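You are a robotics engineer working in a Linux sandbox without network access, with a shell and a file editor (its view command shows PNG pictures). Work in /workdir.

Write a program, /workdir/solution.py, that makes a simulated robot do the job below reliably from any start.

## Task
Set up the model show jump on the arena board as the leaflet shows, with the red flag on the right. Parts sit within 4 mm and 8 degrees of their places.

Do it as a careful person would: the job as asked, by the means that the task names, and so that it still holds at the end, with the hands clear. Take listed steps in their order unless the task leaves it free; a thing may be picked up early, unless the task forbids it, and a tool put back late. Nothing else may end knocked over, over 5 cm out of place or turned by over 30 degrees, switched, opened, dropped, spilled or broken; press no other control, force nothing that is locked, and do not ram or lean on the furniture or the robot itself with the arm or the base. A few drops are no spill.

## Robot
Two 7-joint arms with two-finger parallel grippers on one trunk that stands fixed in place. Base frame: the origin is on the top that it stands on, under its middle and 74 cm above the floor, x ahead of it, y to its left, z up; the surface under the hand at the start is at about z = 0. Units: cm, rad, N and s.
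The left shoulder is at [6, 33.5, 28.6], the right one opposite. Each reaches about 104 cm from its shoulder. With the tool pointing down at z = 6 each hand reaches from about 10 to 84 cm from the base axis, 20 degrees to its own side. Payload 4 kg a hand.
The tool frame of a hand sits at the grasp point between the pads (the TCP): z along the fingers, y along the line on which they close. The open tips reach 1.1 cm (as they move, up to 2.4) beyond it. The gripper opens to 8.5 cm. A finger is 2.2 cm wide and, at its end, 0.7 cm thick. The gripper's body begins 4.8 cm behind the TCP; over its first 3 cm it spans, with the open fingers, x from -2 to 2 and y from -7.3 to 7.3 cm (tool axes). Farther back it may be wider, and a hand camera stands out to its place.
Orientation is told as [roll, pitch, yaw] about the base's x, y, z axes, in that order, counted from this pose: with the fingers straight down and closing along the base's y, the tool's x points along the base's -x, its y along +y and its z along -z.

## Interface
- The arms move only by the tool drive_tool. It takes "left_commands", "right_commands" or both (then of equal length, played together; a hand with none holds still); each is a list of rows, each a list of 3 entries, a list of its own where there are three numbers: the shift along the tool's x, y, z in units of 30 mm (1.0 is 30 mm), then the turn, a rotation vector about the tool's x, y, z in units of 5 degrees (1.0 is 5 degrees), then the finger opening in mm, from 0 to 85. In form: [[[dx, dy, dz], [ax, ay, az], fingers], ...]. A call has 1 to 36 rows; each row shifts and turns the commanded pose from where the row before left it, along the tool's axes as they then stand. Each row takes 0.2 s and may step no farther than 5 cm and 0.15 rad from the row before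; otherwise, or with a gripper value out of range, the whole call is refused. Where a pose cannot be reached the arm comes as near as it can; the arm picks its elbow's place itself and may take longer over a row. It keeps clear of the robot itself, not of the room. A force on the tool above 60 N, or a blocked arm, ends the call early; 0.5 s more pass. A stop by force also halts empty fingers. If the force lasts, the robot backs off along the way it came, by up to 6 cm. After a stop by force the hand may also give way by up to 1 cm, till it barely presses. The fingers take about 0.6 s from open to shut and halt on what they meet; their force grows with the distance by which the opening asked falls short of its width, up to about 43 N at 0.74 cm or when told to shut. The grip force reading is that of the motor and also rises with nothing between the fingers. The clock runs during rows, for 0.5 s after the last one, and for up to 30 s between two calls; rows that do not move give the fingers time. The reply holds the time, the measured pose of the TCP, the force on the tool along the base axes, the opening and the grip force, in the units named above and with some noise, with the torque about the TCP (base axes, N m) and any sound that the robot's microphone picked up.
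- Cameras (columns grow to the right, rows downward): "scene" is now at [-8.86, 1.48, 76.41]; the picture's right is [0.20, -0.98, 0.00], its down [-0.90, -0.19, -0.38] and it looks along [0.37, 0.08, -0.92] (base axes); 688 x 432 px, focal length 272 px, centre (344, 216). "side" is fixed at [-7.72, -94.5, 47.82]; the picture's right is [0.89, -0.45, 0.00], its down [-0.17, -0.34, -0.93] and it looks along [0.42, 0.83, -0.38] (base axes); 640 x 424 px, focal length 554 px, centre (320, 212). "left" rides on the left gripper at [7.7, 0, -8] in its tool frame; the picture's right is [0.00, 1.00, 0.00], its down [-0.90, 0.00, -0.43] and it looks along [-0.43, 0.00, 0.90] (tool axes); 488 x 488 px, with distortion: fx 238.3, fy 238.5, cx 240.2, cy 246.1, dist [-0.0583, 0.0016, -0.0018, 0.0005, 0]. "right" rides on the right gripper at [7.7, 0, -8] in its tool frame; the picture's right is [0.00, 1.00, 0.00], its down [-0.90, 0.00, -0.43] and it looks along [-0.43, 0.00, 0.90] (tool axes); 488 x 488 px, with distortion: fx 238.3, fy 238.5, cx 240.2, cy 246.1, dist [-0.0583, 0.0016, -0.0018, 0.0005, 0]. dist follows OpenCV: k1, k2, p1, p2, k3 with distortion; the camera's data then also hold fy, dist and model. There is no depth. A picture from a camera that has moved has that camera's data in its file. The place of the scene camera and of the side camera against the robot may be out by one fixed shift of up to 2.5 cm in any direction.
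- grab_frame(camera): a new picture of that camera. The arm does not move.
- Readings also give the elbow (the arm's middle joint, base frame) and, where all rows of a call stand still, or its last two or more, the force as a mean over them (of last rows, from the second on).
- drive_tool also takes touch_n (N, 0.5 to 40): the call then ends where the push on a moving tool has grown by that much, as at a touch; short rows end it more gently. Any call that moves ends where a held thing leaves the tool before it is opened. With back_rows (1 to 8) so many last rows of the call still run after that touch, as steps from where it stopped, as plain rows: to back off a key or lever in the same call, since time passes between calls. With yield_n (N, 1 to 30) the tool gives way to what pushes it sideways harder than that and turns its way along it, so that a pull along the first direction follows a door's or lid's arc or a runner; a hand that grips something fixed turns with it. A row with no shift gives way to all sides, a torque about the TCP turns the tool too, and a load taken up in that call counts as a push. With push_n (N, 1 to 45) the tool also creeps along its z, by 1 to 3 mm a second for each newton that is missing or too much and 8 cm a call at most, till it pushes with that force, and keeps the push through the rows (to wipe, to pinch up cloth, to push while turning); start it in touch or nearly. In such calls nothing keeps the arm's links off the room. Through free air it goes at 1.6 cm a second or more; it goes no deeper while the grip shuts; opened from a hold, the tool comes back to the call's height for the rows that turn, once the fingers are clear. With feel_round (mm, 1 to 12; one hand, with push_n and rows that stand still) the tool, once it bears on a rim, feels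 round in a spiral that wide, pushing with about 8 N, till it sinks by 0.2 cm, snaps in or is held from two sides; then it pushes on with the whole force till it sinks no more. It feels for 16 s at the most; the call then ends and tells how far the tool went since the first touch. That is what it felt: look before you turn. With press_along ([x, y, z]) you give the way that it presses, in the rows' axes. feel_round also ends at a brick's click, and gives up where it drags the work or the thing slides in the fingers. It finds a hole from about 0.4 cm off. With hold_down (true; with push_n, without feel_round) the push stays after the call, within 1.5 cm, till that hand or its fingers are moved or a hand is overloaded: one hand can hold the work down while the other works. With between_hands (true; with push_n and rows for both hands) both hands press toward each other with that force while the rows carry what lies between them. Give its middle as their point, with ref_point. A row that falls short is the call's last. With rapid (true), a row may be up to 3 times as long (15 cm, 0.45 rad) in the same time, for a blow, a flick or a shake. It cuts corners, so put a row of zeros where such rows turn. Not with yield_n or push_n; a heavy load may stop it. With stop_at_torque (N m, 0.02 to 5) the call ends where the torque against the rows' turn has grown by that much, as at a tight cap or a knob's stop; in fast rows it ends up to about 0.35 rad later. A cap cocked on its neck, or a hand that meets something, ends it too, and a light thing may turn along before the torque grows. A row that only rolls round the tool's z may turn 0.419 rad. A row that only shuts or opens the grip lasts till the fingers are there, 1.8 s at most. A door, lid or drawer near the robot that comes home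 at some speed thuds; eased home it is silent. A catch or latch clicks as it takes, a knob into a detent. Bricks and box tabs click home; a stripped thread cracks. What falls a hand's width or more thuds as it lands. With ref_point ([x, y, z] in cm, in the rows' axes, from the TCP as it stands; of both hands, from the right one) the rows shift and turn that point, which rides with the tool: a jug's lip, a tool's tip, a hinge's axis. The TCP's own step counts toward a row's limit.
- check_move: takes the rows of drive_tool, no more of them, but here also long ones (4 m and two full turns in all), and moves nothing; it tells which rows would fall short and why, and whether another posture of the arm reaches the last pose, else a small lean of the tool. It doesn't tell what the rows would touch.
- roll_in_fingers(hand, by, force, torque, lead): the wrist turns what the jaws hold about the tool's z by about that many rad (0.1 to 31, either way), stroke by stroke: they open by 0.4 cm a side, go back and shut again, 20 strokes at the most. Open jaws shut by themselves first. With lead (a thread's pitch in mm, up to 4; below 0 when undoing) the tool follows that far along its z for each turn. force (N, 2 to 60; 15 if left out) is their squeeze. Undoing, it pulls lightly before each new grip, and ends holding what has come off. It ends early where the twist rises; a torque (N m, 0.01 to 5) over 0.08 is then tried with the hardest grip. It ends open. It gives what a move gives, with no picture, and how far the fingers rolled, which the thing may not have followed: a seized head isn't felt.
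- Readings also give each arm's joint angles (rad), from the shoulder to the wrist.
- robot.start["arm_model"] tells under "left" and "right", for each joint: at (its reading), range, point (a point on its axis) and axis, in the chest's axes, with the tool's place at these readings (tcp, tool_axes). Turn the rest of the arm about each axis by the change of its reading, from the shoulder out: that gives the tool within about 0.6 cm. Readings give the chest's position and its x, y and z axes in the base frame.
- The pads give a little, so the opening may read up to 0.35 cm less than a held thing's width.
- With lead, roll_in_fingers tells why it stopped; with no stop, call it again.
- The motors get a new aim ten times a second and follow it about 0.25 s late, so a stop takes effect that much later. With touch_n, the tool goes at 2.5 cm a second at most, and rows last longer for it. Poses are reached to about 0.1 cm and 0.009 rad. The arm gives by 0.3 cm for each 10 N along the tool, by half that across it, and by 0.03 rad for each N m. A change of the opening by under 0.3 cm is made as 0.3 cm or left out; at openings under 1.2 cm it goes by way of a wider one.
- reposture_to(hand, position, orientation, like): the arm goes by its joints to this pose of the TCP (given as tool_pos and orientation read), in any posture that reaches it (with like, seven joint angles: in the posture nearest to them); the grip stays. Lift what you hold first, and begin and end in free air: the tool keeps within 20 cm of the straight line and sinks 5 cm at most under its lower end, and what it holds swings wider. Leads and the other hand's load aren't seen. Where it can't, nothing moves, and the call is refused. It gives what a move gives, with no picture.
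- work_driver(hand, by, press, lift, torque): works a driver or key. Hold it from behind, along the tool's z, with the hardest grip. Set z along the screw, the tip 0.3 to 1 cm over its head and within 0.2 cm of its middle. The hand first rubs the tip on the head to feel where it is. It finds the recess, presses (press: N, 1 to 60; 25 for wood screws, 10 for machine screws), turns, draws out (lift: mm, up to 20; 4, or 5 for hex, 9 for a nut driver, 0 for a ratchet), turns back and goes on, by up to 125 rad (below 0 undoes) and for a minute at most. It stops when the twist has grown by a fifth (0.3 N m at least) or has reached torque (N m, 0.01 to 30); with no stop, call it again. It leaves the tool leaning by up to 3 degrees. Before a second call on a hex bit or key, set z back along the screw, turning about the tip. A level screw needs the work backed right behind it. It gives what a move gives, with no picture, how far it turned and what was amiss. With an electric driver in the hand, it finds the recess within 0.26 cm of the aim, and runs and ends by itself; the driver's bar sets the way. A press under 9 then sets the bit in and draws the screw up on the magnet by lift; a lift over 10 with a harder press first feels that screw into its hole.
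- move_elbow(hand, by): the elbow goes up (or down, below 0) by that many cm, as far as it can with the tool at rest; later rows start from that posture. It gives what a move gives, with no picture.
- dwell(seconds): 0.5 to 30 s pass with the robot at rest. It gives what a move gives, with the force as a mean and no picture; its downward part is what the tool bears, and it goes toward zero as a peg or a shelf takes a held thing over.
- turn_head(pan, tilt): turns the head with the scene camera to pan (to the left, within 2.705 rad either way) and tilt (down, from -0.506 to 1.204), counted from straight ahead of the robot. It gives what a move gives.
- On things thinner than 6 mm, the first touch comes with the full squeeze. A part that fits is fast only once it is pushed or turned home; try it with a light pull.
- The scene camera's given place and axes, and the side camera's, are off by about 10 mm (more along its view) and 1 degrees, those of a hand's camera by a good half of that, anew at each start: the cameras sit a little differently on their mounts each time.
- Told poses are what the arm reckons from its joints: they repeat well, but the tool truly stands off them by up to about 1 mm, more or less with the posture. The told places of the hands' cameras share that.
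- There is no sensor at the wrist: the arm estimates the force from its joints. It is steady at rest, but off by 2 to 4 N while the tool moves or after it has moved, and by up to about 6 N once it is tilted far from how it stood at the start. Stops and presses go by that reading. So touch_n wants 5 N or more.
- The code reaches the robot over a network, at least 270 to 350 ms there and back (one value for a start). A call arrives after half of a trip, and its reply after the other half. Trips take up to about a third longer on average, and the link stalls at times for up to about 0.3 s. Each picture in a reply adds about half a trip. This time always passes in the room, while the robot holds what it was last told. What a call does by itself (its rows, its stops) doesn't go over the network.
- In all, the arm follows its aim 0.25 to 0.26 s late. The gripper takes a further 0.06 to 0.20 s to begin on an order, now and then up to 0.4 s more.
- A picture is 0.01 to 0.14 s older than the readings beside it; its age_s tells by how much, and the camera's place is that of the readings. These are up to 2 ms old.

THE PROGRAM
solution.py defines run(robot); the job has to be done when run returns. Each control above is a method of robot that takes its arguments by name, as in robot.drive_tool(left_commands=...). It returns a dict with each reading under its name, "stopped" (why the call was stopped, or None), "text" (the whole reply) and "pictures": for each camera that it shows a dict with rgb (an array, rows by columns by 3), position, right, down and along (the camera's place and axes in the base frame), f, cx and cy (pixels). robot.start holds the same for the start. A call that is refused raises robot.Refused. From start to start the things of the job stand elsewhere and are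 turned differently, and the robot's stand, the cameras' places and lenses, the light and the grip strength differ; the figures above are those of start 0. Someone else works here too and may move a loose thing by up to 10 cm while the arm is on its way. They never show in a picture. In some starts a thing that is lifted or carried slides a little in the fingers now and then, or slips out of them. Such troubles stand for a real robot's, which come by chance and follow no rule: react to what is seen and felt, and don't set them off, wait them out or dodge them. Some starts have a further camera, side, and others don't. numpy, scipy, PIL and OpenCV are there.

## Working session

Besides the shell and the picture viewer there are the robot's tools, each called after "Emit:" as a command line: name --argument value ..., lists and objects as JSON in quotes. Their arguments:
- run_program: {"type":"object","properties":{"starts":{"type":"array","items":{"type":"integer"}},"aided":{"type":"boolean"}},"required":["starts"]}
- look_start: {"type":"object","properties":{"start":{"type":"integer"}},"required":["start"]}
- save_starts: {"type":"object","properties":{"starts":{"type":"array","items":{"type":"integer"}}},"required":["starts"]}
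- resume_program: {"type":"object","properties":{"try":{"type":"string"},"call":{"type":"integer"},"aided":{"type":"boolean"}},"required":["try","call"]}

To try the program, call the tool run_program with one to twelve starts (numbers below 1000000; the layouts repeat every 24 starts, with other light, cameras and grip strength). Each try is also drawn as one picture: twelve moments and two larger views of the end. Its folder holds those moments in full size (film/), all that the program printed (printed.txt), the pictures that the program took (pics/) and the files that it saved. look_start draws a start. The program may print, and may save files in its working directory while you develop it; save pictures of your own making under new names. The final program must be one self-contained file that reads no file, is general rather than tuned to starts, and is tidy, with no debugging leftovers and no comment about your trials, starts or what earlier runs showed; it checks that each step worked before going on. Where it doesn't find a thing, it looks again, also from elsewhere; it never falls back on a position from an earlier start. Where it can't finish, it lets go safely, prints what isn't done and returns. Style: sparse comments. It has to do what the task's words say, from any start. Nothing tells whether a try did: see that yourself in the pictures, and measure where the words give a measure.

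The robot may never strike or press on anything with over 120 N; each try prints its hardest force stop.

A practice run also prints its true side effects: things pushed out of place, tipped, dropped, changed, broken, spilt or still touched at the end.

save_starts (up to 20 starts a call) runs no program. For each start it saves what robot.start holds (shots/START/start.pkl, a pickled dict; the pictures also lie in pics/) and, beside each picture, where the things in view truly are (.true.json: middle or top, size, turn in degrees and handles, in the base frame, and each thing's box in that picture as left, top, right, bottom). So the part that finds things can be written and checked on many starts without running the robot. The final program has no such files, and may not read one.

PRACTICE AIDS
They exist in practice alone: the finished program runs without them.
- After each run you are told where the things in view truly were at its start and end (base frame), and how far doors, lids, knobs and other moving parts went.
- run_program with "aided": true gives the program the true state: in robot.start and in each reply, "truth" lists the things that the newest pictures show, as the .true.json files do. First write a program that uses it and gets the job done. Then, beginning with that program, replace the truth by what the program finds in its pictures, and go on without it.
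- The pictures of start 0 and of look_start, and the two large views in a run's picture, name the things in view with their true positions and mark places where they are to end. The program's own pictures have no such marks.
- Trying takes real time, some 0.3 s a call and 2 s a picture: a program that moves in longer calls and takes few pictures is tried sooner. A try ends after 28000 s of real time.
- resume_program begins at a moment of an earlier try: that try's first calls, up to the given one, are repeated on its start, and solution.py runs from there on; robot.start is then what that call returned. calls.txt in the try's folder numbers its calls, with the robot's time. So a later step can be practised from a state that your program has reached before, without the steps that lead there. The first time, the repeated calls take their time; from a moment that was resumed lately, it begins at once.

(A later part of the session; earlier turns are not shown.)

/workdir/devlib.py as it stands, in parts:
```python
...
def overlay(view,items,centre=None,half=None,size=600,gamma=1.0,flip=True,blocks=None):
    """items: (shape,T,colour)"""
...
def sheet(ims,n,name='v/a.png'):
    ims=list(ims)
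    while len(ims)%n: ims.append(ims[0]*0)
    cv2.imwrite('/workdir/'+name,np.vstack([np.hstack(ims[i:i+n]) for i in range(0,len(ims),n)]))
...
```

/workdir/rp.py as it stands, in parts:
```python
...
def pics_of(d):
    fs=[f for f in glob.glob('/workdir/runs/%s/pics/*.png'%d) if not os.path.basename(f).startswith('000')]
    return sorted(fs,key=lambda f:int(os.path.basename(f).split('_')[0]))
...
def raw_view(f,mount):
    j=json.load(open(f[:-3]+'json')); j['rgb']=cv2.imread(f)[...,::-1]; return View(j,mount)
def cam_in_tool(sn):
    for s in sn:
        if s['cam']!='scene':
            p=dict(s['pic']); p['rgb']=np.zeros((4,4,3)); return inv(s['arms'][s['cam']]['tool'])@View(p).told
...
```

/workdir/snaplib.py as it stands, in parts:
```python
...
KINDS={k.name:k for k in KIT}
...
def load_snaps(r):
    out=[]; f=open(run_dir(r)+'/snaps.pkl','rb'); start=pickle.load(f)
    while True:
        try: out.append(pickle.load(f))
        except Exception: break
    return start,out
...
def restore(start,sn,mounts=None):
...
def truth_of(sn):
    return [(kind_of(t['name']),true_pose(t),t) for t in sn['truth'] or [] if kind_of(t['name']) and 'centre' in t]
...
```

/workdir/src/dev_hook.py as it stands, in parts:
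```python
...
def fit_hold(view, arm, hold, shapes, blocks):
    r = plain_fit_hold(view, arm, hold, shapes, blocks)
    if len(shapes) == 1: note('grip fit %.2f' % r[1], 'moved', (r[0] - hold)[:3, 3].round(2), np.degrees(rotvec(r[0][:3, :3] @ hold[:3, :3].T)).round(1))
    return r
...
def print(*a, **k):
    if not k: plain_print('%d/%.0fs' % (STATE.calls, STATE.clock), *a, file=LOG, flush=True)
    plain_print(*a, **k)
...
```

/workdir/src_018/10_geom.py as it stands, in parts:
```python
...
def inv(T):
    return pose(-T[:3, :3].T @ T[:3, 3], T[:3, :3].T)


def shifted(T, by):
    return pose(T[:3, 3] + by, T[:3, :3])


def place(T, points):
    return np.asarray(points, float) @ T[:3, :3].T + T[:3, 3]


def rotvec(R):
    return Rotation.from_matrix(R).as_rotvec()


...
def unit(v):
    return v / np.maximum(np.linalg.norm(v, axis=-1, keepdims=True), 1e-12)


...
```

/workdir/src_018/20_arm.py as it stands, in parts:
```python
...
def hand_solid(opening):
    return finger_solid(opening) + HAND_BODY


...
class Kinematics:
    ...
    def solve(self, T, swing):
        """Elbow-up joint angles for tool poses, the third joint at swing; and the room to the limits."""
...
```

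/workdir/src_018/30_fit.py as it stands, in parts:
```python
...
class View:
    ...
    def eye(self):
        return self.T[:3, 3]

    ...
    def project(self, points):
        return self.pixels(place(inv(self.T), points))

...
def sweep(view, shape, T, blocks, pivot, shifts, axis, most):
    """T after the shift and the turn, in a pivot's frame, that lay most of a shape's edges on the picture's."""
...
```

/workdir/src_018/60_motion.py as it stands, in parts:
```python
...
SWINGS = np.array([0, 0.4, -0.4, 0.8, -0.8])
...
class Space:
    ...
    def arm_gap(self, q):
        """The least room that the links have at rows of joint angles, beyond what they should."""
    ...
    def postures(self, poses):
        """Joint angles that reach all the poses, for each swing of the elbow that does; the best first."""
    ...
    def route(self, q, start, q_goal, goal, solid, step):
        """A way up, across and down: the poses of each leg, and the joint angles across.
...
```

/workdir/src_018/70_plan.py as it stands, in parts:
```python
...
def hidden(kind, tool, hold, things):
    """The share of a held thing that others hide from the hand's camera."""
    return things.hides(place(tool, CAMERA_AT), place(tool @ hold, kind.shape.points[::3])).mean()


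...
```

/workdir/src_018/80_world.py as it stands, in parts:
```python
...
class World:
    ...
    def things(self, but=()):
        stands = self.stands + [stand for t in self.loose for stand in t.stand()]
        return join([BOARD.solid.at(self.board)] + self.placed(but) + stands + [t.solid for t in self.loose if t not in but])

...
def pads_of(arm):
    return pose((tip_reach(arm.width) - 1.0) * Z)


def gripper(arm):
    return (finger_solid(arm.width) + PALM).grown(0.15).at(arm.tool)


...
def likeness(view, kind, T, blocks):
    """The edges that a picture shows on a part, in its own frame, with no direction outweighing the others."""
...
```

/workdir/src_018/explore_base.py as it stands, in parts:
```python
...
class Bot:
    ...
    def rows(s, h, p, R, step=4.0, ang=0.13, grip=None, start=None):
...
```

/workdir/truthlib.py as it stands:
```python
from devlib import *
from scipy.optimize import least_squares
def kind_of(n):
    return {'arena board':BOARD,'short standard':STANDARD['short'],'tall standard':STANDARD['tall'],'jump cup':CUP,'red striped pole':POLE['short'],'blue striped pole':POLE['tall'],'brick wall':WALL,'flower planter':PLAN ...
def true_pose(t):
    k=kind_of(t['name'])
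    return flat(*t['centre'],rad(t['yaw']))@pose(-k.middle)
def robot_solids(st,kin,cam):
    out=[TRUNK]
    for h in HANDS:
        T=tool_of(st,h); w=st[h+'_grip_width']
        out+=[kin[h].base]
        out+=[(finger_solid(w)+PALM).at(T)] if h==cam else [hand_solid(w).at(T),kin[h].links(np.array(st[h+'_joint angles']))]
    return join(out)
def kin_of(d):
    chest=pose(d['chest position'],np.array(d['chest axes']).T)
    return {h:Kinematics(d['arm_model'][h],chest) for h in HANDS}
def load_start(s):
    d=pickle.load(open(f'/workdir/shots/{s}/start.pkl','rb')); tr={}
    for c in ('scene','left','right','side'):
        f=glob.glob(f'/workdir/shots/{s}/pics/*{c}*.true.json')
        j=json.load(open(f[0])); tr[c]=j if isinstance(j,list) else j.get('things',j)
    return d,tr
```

View /workdir/v/a.png

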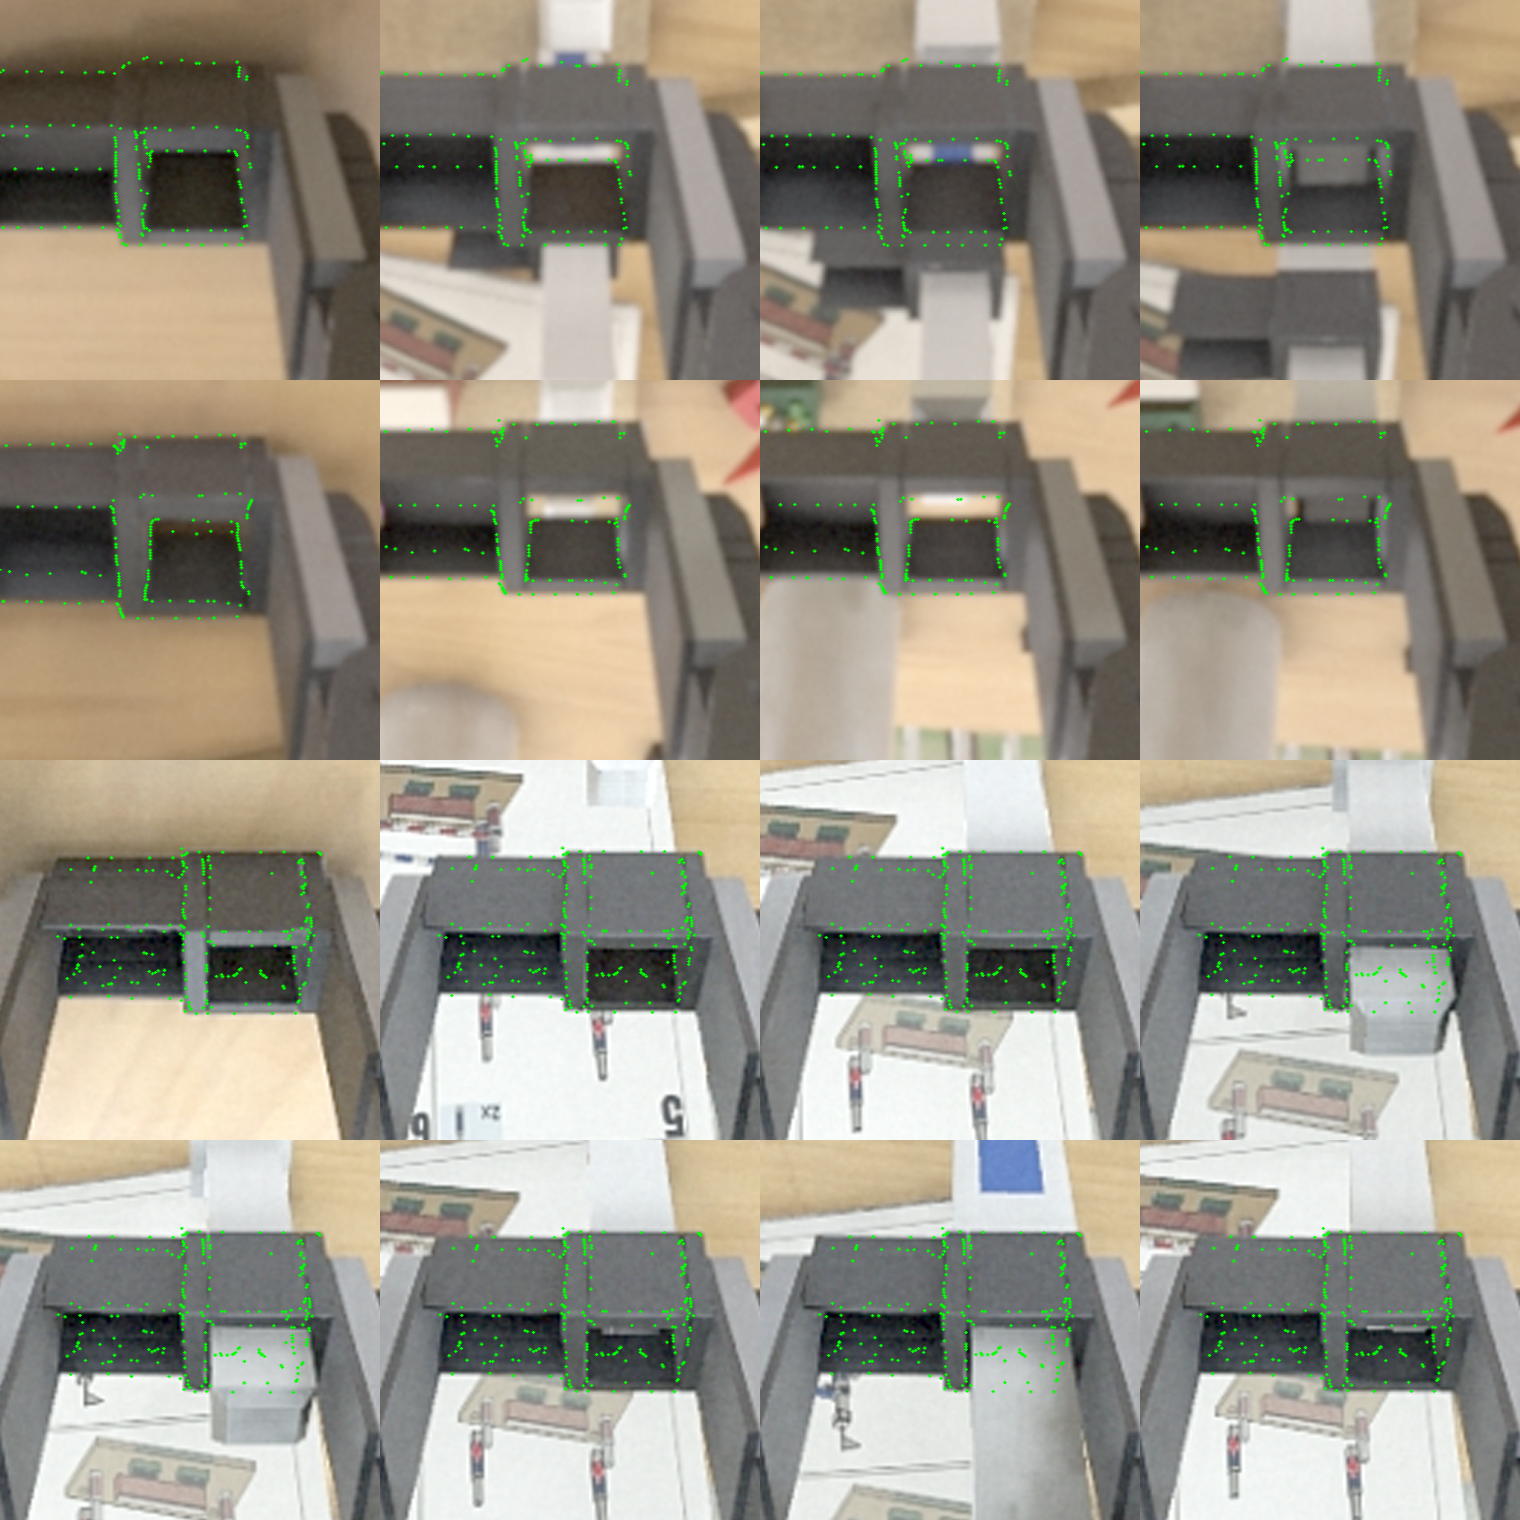

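```bash
cd /workdir && cat > s1.py <<'E'
"""true slide (truth centre in the tool frame) against the tracked hold, per carry"""
from snaplib import *
out=[]
for d in sorted(glob.glob('runs/02[1-8]_*')+glob.glob('runs/030_*')+glob.glob('runs/018_*')):
    try: start,sn=load_snaps(d)
    except Exception as e: continue
    for i,s in enumerate(sn):
        if s['cam']=='scene' or 'study' not in s['where'][-1:]: continue
        a=s['cam']; seq=[]
        for j in range(i+1,len(sn)):
            if sn[j]['cam']!=a or not sn[j]['arms'][a]['load'] or sn[j]['where'][-1]=='study': break
            seq.append(j)
        if len(seq)<2: continue
        kind=KINDS[sn[seq[0]]['arms'][a]['load']]
        def true_mid(s):
            tool=s['arms'][a]['tool']; c=[place(inv(tool),t['centre']) for k,T,t in truth_of(s) if k is kind]
            c=min(c,key=np.linalg.norm) if c else None
            return c if c is not None and np.linalg.norm(c)<kind.radius+4 else None
        h0=sn[seq[0]]['arms'][a]['hold']; h1=sn[seq[1]]['arms'][a]['hold']
        t0,t1=true_mid(s),true_mid(sn[seq[0]])
        if t0 is None or t1 is None: continue
        out.append((d[5:],i,kind.name,t1-t0,place(h1,kind.middle)-place(h0,kind.middle),np.degrees(rotvec(h1[:3,:3]@h0[:3,:3].T))[1],len(seq),place(h0,kind.middle)))
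pickle.dump(out,open('v/s1.pkl','wb'))
for k in KINDS:
    o=[x for x in out if x[2]==k]; big=[x for x in o if np.linalg.norm(x[3][[0,2]])>0.22 or abs(x[5])>2.5 or np.linalg.norm((x[4]-x[3])[[0,2]])>0.25]
    print(k,len(o),'notable',len(big))
    for x in big: print('   %-14s %3d true %s est %s turn %.1f  pics %d mid %s'%(x[0],x[1],x[3][[0,2]].round(2),x[4][[0,2]].round(2),x[5],x[6],x[7][[0,2]].round(1)))
E
export OMP_NUM_THREADS=1; python s1.py
```

```text
wall 36 notable 4
   021_start1      11 true [0.   0.66] est [0.09 0.85] turn 0.9  pics 3 mid [0.1 2.3]
   021_start9      11 true [-0.03  0.57] est [0.02 0.86] turn 0.0  pics 3 mid [-0.1  2.2]
   028_start118    13 true [0.77 1.86] est [1.02 1.72] turn 0.9  pics 7 mid [-2.8  3. ]
   030_start1011   11 true [ 0.03 -0.09] est [0.14 0.14] turn 1.9  pics 3 mid [-0.   2.3]
planter 87 notable 4
   021_start1      17 true [0.24 0.01] est [0.06 0.01] turn -0.1  pics 6 mid [-0.   1.1]
   021_start1      26 true [-0.13  0.37] est [-0.09  0.43] turn -0.4  pics 3 mid [-0.   1.1]
   028_start98     31 true [-0.   0.4] est [-0.1   0.41] turn -0.4  pics 6 mid [-0.2  1.2]
   030_start1021   36 true [-0.07  0.36] est [-0.02  0.36] turn -0.8  pics 6 mid [0.  1.1]
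short standard 73 notable 4
   021_start13     36 true [0.16 0.42] est [-0.    0.33] turn -0.3  pics 3 mid [-0.1  5.5]
   021_start19     84 true [-0.07  0.96] est [0.08 0.84] turn -0.8  pics 3 mid [0.2 5.4]
   030_start1014   56 true [0.03 1.16] est [0.24 0.66] turn -1.5  pics 5 mid [-0.   5.4]
   030_start1023   69 true [-0.09  1.32] est [0.1  0.99] turn -1.4  pics 3 mid [-0.   5.5]
tall standard 73 notable 4
   021_start14     54 true [-0.07  0.23] est [0.03 0.1 ] turn -0.3  pics 3 mid [-0.1  7.5]
   021_start14     60 true [0.08 0.25] est [0.06 0.2 ] turn -0.6  pics 3 mid [1.2 7.3]
   022_start3      56 true [0.02 1.99] est [0.16 1.68] turn -0.5  pics 4 mid [-0.   7.5]
   028_start116    63 true [-0.03  0.24] est [0.06 0.14] turn -0.2  pics 3 mid [-0.1  7.4]
cup 148 notable 4
   021_start1      68 true [0.08 0.22] est [0.1  0.11] turn -0.5  pics 3 mid [1.  1.9]
   023_start55    194 true [-0.25  0.19] est [-0.13  0.01] turn -0.4  pics 5 mid [0.9 1.8]
   028_start103   134 true [-0.02  0.09] est [-0.3   0.57] turn -2.2  pics 22 mid [-0.8  3.4]
   028_start118    74 true [-0.19  0.02] est [0.05 0.13] turn -0.0  pics 5 mid [0.1 1.7]
red pole 36 notable 0
blue pole 36 notable 1
   028_start103   177 true [ 0.   -0.03] est [ 0.01 -0.  ] turn -2.7  pics 3 mid [-0.   1.8]
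red flag 36 notable 4
   022_start3     145 true [0.15 0.22] est [0.11 0.08] turn -1.5  pics 3 mid [1.9 0.7]
   023_start55    218 true [-0.09  0.81] est [-0.02  0.74] turn 0.1  pics 3 mid [-1.1 -0.4]
   024_start59    175 true [0.05 0.11] est [-0.13 -0.08] turn 0.1  pics 3 mid [1.9 0.8]
   028_start103   183 true [0.04 0.31] est [-0.13  0.38] turn -0.2  pics 3 mid [ 1.  -0.4]
white flag 37 notable 4
   018_start26    118 true [0.22 0.41] est [0.26 0.45] turn 1.8  pics 3 mid [-1.   0.5]
   021_start13    102 true [ 0.11 -0.07] est [-0.19 -0.02] turn 0.1  pics 3 mid [ 1.  -0.4]
   021_start19    152 true [-0.06  0.24] est [0.05 0.08] turn -0.0  pics 3 mid [-0.9 -0.4]
   030_start1021  118 true [0.06 0.19] est [-0.42  0.56] turn 3.0  pics 6 mid [ 1.  -0.3]
```

```bash
cd /workdir && cat > s2.py <<'E'
"""replays every carry with variants of see_load; errors against the truth"""
from snaplib import *
from multiprocessing import Pool
ANY=0.12*np.array(list(itertools.product(range(-10,11),[0],range(-6,17))))
def variant(view,arm,things,base,m1,m2):
    shapes,blocks=[arm.load.likeness,arm.load.kind.shape],gripper(arm)+things
    best=fit_hold(view,arm,base,shapes,blocks); jump=False
    start=arm.tool@shifted(base,(best[0]-base)[1,3]*Y)
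    down=unit(-arm.tool[2,:3]*[1,0,1])
    for slides,turn,margin in ((np.outer(np.arange(-0.8,2.5,0.06),down),0,m1),(ANY,0.35,m2)):
        if margin is None: continue
        T=sweep(view,shapes[0],start,blocks,arm.tool@pads_of(arm),slides,Y,turn)
        slid=fit_hold(view,arm,inv(arm.tool)@T,shapes,blocks)
        if slid[1]>best[1]+margin: best,jump=slid,True
    return best[0],best[1],jump
VAR={'old':(False,None,0.05),'grav':(False,0.05,0.17),'anch':(True,0.05,0.17),'anch8':(True,0.08,0.22)}
def do(d):
    out=[]
    start,sn=load_snaps(d)
    for i,s in enumerate(sn):
        if s['cam']=='scene' or 'study' not in s['where'][-1:]: continue
        a=s['cam']; seq=[]
        for j in range(i+1,len(sn)):
            if sn[j]['cam']!=a or not sn[j]['arms'][a]['load'] or sn[j]['where'][-1]=='study': break
            seq.append(j)
        if not seq: continue
        kind=KINDS[sn[seq[0]]['arms'][a]['load']]
        def true_mid(s):
            tool=s['arms'][a]['tool']; c=[place(inv(tool),t['centre']) for k,T,t in truth_of(s) if k is kind]
            c=min(c,key=np.linalg.norm) if c else None
            return c if c is not None and np.linalg.norm(c)<kind.radius+4 else np.full(3,np.nan)
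        h0=sn[seq[0]]['arms'][a]['hold']; t0=true_mid(s)
        job,arm,v=restore(start,s); w=job.world
        mine=[t for t in w.loose if t.kind is kind and np.linalg.norm(t.middle-place(arm.tool@h0,kind.middle))<2]
        others=w.things(mine); like=kind.shape
        if hidden(kind,arm.tool,h0,others)<=0.45: like=likeness(v,kind,arm.tool@h0,gripper(arm)+others)
        state={k:[h0,h0] for k in VAR}; rows={k:[] for k in VAR}
        for j in seq[:9]:
            job,arm,v=restore(start,sn[j]); arm.load.likeness=like; things=job.world.things(); t=true_mid(sn[j])
            for k,(anch,m1,m2) in VAR.items():
                arm.hold=state[k][0]
                h,fit,jump=variant(v,arm,things,state[k][anch],m1,m2)
                if fit>0.42 and hidden(kind,arm.tool,arm.hold,things)<0.7:
                    state[k][0]=h
                    if jump: state[k][1]=h
                h=state[k][0]; e=place(h,kind.middle)-place(h0,kind.middle)-(t-t0)
                rows[k].append((e[0],e[2],np.degrees(rotvec(h[:3,:3]@h0[:3,:3].T))[1],fit,jump,(t-t0)[0],(t-t0)[2]))
        out.append((d[5:],i,kind.name,{k:np.array(r,float) for k,r in rows.items()}))
    return out
if __name__=='__main__':
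    ds=sorted(glob.glob('runs/02[1348]_*')+glob.glob('runs/030_*'))
    with Pool(2) as p: res=[x for r in p.map(do,ds,1) for x in r]
    pickle.dump(res,open('v/s2.pkl','wb'))
E
export OMP_NUM_THREADS=1; nohup python s2.py > v/s2.out 2>&1 &
sed -n 1,354p src/50_spot.py | sed -n 113,260p
```

```text
def misfits(view, kind, poses, clear):
    """How badly each pose explains the picture, if faces that look one way, each hollow and its ground have one shade.

    Where a pose puts flowers, any shades will do, at a fixed cost.
    """
    uv = view.project(np.vstack([place(T, kind.corners) for T in poses]))
    low, high = np.clip(uv.min(0) - 4, 0, view.size - 9), np.clip(uv.max(0) + 4, 8, view.size - 1)
    step = max(np.sqrt((high - low).prod()) / (56 if kind.radius < 4 else 90), 0.4)
    grid = np.stack(np.meshgrid(*(np.arange(a, b, step) for a, b in zip(low, high))), -1)
    ways, faces = view.rays(grid), []
    for T in poses:
        rays = place(inv(T), view.eye), ways @ T[:3, :3]
        hit, points, normals = (kind.solid if kind is PLANTER else kind.shape.solid).cast(*rays)
        face = hit * (1 + np.abs(normals).argmax(1) + 3 * kind.colour_of(points))
        for i, hollow in enumerate(kind.hollows):
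            face[hollow.holds(points)] = -1 - 2 * i
            face[hollow.cast(*rays)[0] & ~hit] = -2 - 2 * i
        faces.append(face.reshape(grid.shape[:2]))
    used = cv2.dilate(np.any(faces, 0).astype(np.uint8), np.ones((2 * int(2.5 / step) + 1,) * 2)) > 0
    used &= view.sample(clear.astype('f'), grid) > 0.99
    if used.sum() < 40:
        return np.zeros(len(poses))
    shades, errors = np.log(view.sample(view.tone, grid)[used] + 10), []
    for face in faces:
        A = np.column_stack([cv2.GaussianBlur((face == i).astype('f'), (0, 0), 0.9 / step)[used] for i in np.union1d(face, [0])])
        A = np.column_stack([A, A[:, :1] * (grid[used] - low) / (high - low)])
        rest = shades - A @ np.linalg.lstsq(A, shades, rcond=1e-3)[0]
        error = np.sqrt((rest ** 2).sum(1) + 0.001)
        errors.append(np.where(face[used] > 3 * COLOURS.index('other'), 0.25, error).mean())
    return np.log(errors) * min(np.sqrt(used.sum() / 900) * step, 1.5)


def differs(A, B):
    return angle(A, B) > 0.8 or apart(A, B) > 3.5


def lead_of(kind, poses, costs):
    """By how much the cheapest pose beats those that really differ from it."""
    best = poses[costs.argmin()]
    others = [cost for cost, T in zip(costs, poses) if all(differs(T, best @ S) for S in kind.alike)]
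    return min(min(others, default=np.inf) - costs.min(), 1.0)


def best_fit(view, kind, poses, blocks, slack, fallen, known=None):
    """The best of some rough poses and their rivals once settled, its edges' fit, and its lead over the rivals.

    The lead that a known thing has from earlier pictures counts for the poses that agree with it.
    """
    def costs():
        earlier = [known.lead * differs(T, known.T) if known else 0 for T, _ in fits]
        sunk = [max(-0.25 - view.slop - lowest(kind.solid.at(T)), 0) for T, _ in fits]
        return misfits(view, kind, [T for T, _ in fits], view.clear) + earlier + sunk

    lean = 0.03 if fallen and (known is None or known.rough) else 0.004
    fits = [settle(view, kind, T, blocks, slack, lean) for T in poses]
    fits += [settle(view, kind, T, blocks, 0.3, lean) for T in rivals(kind, fits[costs().argmin()][0], fallen)]
    cost = costs()
    T, edges = fits[cost.argmin()]
    return T, edges, lead_of(kind, [T for T, _ in fits], cost)


def looks_right(view, kind, T, shown, edges=0.0):
    """Whether that share of the thing is in clear view with its colours in place; well-fitting edges excuse shade."""
    (whole,), (clear,), (right,) = agreement(view, kind, T)
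    needed = np.interp(edges, (0.55, 0.8), (0.66, 0.28))
    if clear < max(shown * whole, 25) or right < needed * clear:
        return False
    parts = [agreement(view, kind, T, colour) for colour in set(kind.colours)]
    return all(good[0] > min(needed, 0.4) * seen[0] - 3 - 0.01 * clear for _, seen, good in parts)


def level_poses(xs, ys, yaws):
    moves = np.array(list(itertools.product(xs, ys, yaws)), float)
    return turned(np.eye(4)[None], np.zeros((1, 3)), moves)[0]


def bench_grid(step, reach=90):
    span = np.arange(-reach, reach + 1, step)
    grid = np.array(list(itertools.product(span, span, [0.0])))
    return grid[(np.linalg.norm(grid, axis=1) < reach) & (grid[:, 0] > -30)]


def colour_at(view, points, colour):
    """A colour's fit at points; 0 where they are out of clear view."""
    p = place(inv(view.T), points)
    uv = view.pixels(p)
    u, v = np.moveaxis(np.rint(np.clip(uv, 0, view.size - 1)).astype(int), -1, 0)
    clear = view.inside(uv) & view.clear[v, u] & (p[..., 2] > 3)
    return clear if colour is None else clear * view.colours[v, u, COLOURS.index(colour)]


def find_board(view, blocks, rise=0.1, near=None):
    """The board, anywhere or near a pose; rise is the doubt about the camera's height."""
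    grid = bench_grid(2.5, 70)
    grid = grid[colour_at(view, grid + BOARD_TOP * Z, 'board') > 0.3]
    if near is not None:
        grid = grid[np.linalg.norm(grid - near[:3, 3], axis=1) < 13]
    poses = [] if near is None else [near]
    if len(grid):
        tried = np.concatenate([pose(p) @ level_poses([0], [0], rad(np.arange(0, 180, 10))) for p in grid])
        tried, merits = climb(view, BOARD, tried, 3, (1.5, 1.5, 0.8, 0.5))
        poses += list(tried[merits > 0.7 * merits.max()])
    fits = [settle(view, BOARD, T @ S, blocks, 1.5, 0.004 + 0.008 * rise, rise) for T in poses for S in QUARTERS[::2]]
    T, score = max(fits, key=lambda fit: fit[1], default=(None, 0))
    return T if score > 0.5 else None


def fit_mount(views, boards, known=None):
    """How a camera sits off its told pose, and the board's pose, from the board as each view shows it."""
    start = flat(*boards[-1][:2, 3], 0, heading(boards[-1])) if known is None else known
    sigma = np.array([1.0] * 3 + [0.015] * 3 + ([2, 2, 0.03, 0.05] if known is None else [1e-3] * 4))
    corners = BOARD.corners[1::2]

    def poses(x):
        return [inv(view.told @ nudge(x)) @ start @ flat(*x[6:]) for view in views]

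    def miss(x):
        off = [place(M, corners) - place(inv(view.T) @ T, corners) for M, view, T in zip(poses(x), views, boards)]
        return np.append(np.ravel(off) / 0.1, x / sigma)

    x = least_squares(miss, np.zeros(10), loss='soft_l1', x_scale=sigma).x
    sights = [(view, BOARD.shape, view.robot) for view in views]
    fit = fit_edges(sights, lambda more: poses(x + more), sigma, [4, 3, 2, 2, 1.5])
    x = x + fit.x
    for view in views:
        view.T = view.told @ nudge(x)
    board = start @ flat(*x[6:])
    return nudge(x), flat(*board[:2, 3], 0, heading(board))


def best_border(view, poses, outer, inner, beyond=()):
    """The pose with the most pairs of points that have wood at the outer and none at the inner or beyond."""
    counts = []
    for batch in np.array_split(poses, len(poses) // 3000 + 1):
        a, b, *more = (p @ batch[:, :3, :3].transpose(0, 2, 1) + batch[:, None, :3, 3] for p in (outer, inner, *beyond))
        strays = sum(colour_at(view, p, 'wood') for p in [b] + more)
        counts.append((colour_at(view, a, 'wood') * colour_at(view, b, 'other') - strays).sum(1))
    counts = np.concatenate(counts)
    return poses[counts.argmax()], counts.max()


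def find_house(view, near=None):
    """The house wall runs along the bench's far edge."""
    poses = level_poses([0], np.arange(30, 110, 1.0), [0])
    poses = np.concatenate([flat(0, 0, 0, rad(turn)) @ poses for turn in range(-170, -9)])
    if near is not None:
        poses = poses[np.linalg.norm(poses[:, :3, 3] - near[:3, 3], axis=1) < 8]
    line = np.outer(np.arange(-110, 111, 2.5), X)
```

```bash
cd /workdir && cat > k5.py <<'E'
from rp import *
for d,ref,idx,sni in (('029_start1011','030_start1011',-1,10),('029_start1023','030_start1023',-1,100)):
    start,sn=load_snaps('runs/'+ref); C=cam_in_tool(sn); job,_,_=restore(start,sn[sni]); arm=job.arms[1]
    v=raw_view(pics_of(d)[idx],np.eye(4)); T=v.told@inv(C); print(d,pics_of(d)[idx][-14:],T[:3,3].round(1),T[:3,2].round(2),'shoulder',arm.kin.shoulder,arm.kin.range.round(2).tolist())
    left=job.arms[0]; left.tool=left.rest.T; left.q=left.kin.solve(left.rest.T,0)[0][0]; left.width=8.5; arm.load=None; arm.width=8.5
    space=job.space(arm,high=True)
    q,room=arm.kin.solve(np.tile(T,(5,1,1)),SWINGS)
    for qq,r in zip(q,room):
        goal=next(space.postures(arm.rest.T[None]))[0][0]
        way=space.route(qq,T,goal,arm.rest.T,hand_solid(8.5),4.5)
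        print('  q',qq.round(2),'room %.2f'%r,'gap %.1f'%space.arm_gap(qq[None]),'way',bool(way),'goal',goal.round(2))
    print('  postures',[(p[0].round(2).tolist(),round(c,2)) for p,c in space.postures(T[None])])
E
export OMP_NUM_THREADS=1; python k5.py
```

```text
029_start1011 /055_right.png [-19.9  -2.7  29.9] [ 0.32  0.47 -0.82] shoulder [  5.993 -33.011  28.58 ] [[-3.05, 3.05], [-2.2, 2.2], [-3.05, 3.05], [0.03, 2.53], [-3.05, 3.05], [-2.04, 2.04], [-3.05, 3.05]]
  q [2.73 0.26 0.   1.77 0.63 1.3  1.16] room 0.33 gap 13.8 way False goal [-1.75 -0.09  0.    1.32  0.    1.91  0.  ]
  q [3.04 0.27 0.4  1.78 0.54 1.24 1.26] room 0.01 gap 13.8 way False goal [-1.75 -0.09  0.    1.32  0.    1.91  0.  ]
  q [ 2.42  0.29 -0.4   1.76  0.72  1.37  1.07] room 0.64 gap 13.0 way False goal [-1.75 -0.09  0.    1.32  0.    1.91  0.  ]
  q [-2.95  0.31  0.8   1.79  0.42  1.18  1.39] room 0.11 gap 13.8 way True goal [-1.75 -0.09  0.    1.32  0.    1.91  0.  ]
  q [ 2.14  0.37 -0.8   1.75  0.82  1.48  0.96] room 0.57 gap 10.9 way False goal [-1.75 -0.09  0.    1.32  0.    1.91  0.  ]
  postures [([2.14, 0.37, -0.8, 1.75, 0.82, 1.48, 0.96], np.float64(0.58)), ([2.42, 0.29, -0.4, 1.76, 0.72, 1.37, 1.07], np.float64(1.79)), ([2.73, 0.26, 0.0, 1.77, 0.63, 1.3, 1.16], np.float64(3.44))]
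029_start1023 /681_right.png [-27.2 -50.1  27.2] [ 0.14  0.31 -0.94] shoulder [  6.007 -32.999  28.59 ] [[-3.05, 3.05], [-2.2, 2.2], [-3.05, 3.05], [0.03, 2.53], [-3.05, 3.05], [-2.04, 2.04], [-3.05, 3.05]]
  q [-2.53  0.41  0.    1.52  0.17  1.52  0.49] room 0.52 gap 20.4 way False goal [ 0.17 -0.09  0.    1.32 -0.    1.91  0.  ]
  q [-2.26  0.42  0.4   1.53  0.05  1.5   0.64] room 0.54 gap 19.9 way False goal [ 0.17 -0.09  0.    1.32 -0.    1.91  0.  ]
  q [-2.79  0.44 -0.4   1.51  0.3   1.55  0.34] room 0.26 gap 20.4 way False goal [ 0.17 -0.09  0.    1.32 -0.    1.91  0.  ]
  q [-2.01  0.48  0.8   1.54 -0.09  1.51  0.81] room 0.54 gap 15.0 way False goal [ 0.17 -0.09  0.    1.32 -0.    1.91  0.  ]
  q [-3.03  0.53 -0.8   1.5   0.45  1.62  0.17] room 0.03 gap 20.4 way False goal [ 0.17 -0.09  0.    1.32 -0.    1.91  0.  ]
  postures [([-2.01, 0.48, 0.8, 1.54, -0.09, 1.51, 0.81], np.float64(0.4)), ([-2.26, 0.42, 0.4, 1.53, 0.05, 1.5, 0.64], np.float64(0.99)), ([-2.53, 0.41, 0.0, 1.52, 0.17, 1.52, 0.49], np.float64(2.14)), ([-2.79, 0.44, -0.4, 1.51, 0.3, 1.55, 0.34], np.float64(4.23))]
```

```bash
cd /workdir && cat > cs3.py <<'E'
from rp import *
d=sys.argv[1]; P=np.array(eval(sys.argv[2]),float); a,b=int(sys.argv[3]),int(sys.argv[4]); ims=[]
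fs=pics_of(d)
for i in range(a,min(b,len(fs))):
    v=raw_view(fs[i],np.eye(4)); uv=v.project(P); dist=np.linalg.norm(v.eye-P)
    im=overlay(v,[],centre=np.clip(uv,0,488),half=238*5.5/dist,size=190,gamma=0.6,flip=False)
    cv2.putText(im,'%d %s z%.0f'%(i,fs[i][-8:-4],v.eye[2]),(3,14),0,.5,(255,0,255),1); ims.append(im)
sheet(ims,10)
E
export OMP_NUM_THREADS=1; python cs3.py 029_start1023 "(-18,-30,1)" 105 170; cat v/s2.out
```

```text
(no output)
```

View /workdir/v/a.png

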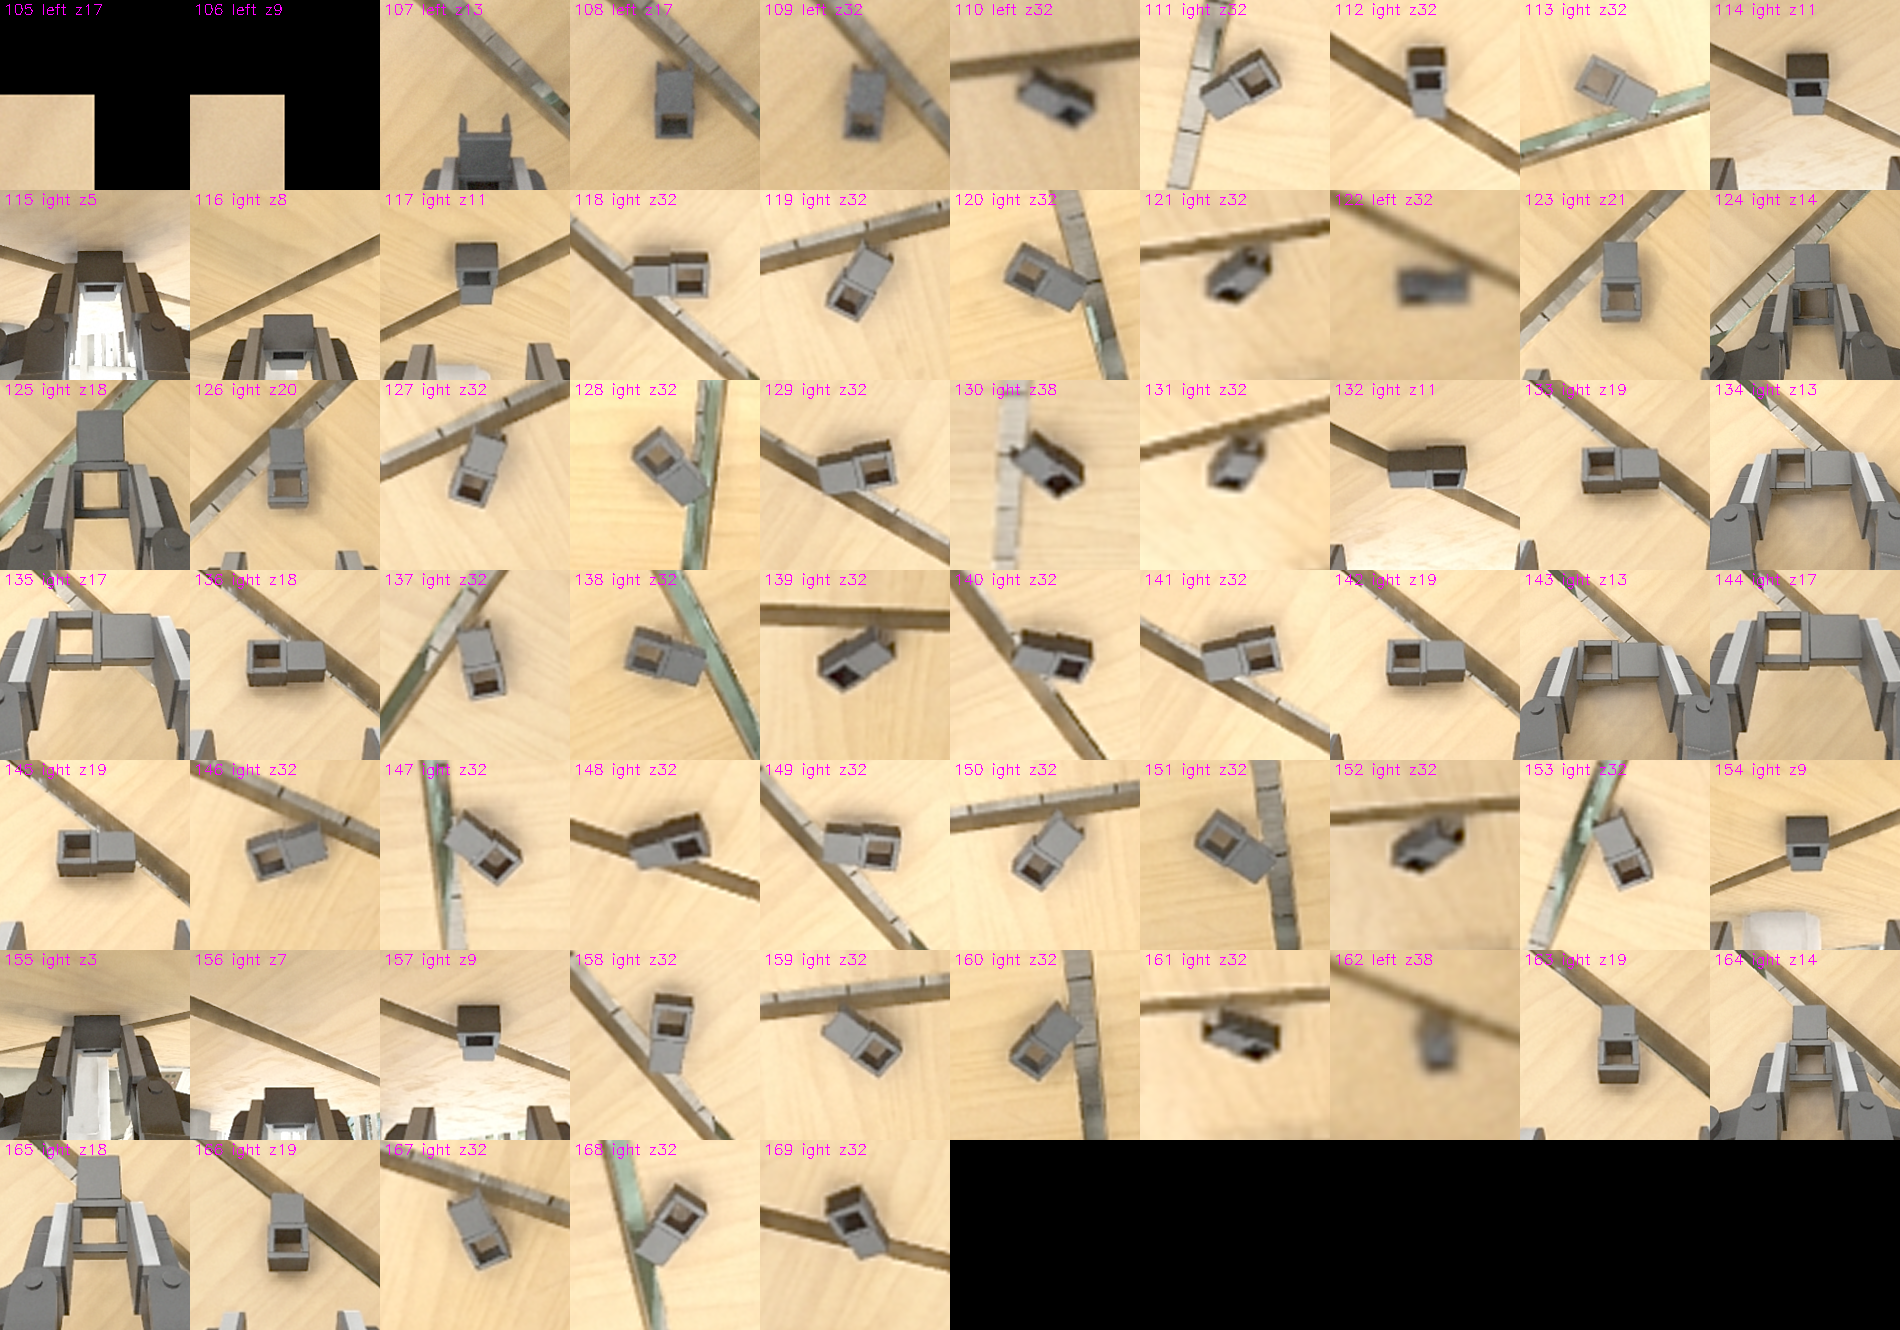

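```bash
cd /workdir; ls; wc -l src/*; cat v/s2.out; ls -la v/s2.pkl; ps aux | grep python | head
```

```text
__pycache__
b1.py
build.sh
c1.py
c2.py
c3.py
c4.py
cs.py
cs3.py
devlib.py
dims.py
e1.py
e2.py
ed.py
fake.py
fdrop.py
fdrop2.py
fk.sh
fwhy.py
h1.py
h10.py
h11.py
h12.py
h13.py
h14.py
h15.py
h2.py
h3.py
h4.py
h5.py
h6.py
h7.py
h8.py
h9.py
k1.py
k2.py
k3.py
k4.py
k5.py
m1.py
m2.py
m3.py
mounts16.pkl
pics
r1.py
r2.py
r3.py
reg.py
rp.py
runs
s1.py
s2.py
samples.pkl
shots
sm.py
snaplib.py
solution.py
src
src_010
src_011
src_012
src_013
src_014
src_015
src_016
src_017
src_018
start0
startmounts.pkl
t1.py
t10.py
t11.py
t12.py
t13.py
t14.py
t2.py
t3.py
t4.py
t5.py
t6.py
t7.py
t8.py
t9.py
t_follow.py
t_kin.py
t_lay.py
t_spot.py
tools_list.py
truthlib.py
v
v24.py
v6.py
v8.py
v8b.py
   191 src/10_geom.py
   121 src/20_arm.py
   218 src/30_fit.py
   157 src/40_kinds.py
   354 src/50_spot.py
    75 src/55_tumble.py
   189 src/60_motion.py
   144 src/70_plan.py
   296 src/80_world.py
   647 src/90_job.py
    22 src/dev_drop.py
    79 src/dev_hook.py
    25 src/dev_resume.py
    52 src/explore2.py
    62 src/explore_base.py
    33 src/x_small.py
     1 src/x_survey.py
  2666 total
agent    11609  0.0  0.0   4320  2616 ?        S    02:20   0:00 grep pythonls: cannot access 'v/s2.pkl': No such file or directory
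```

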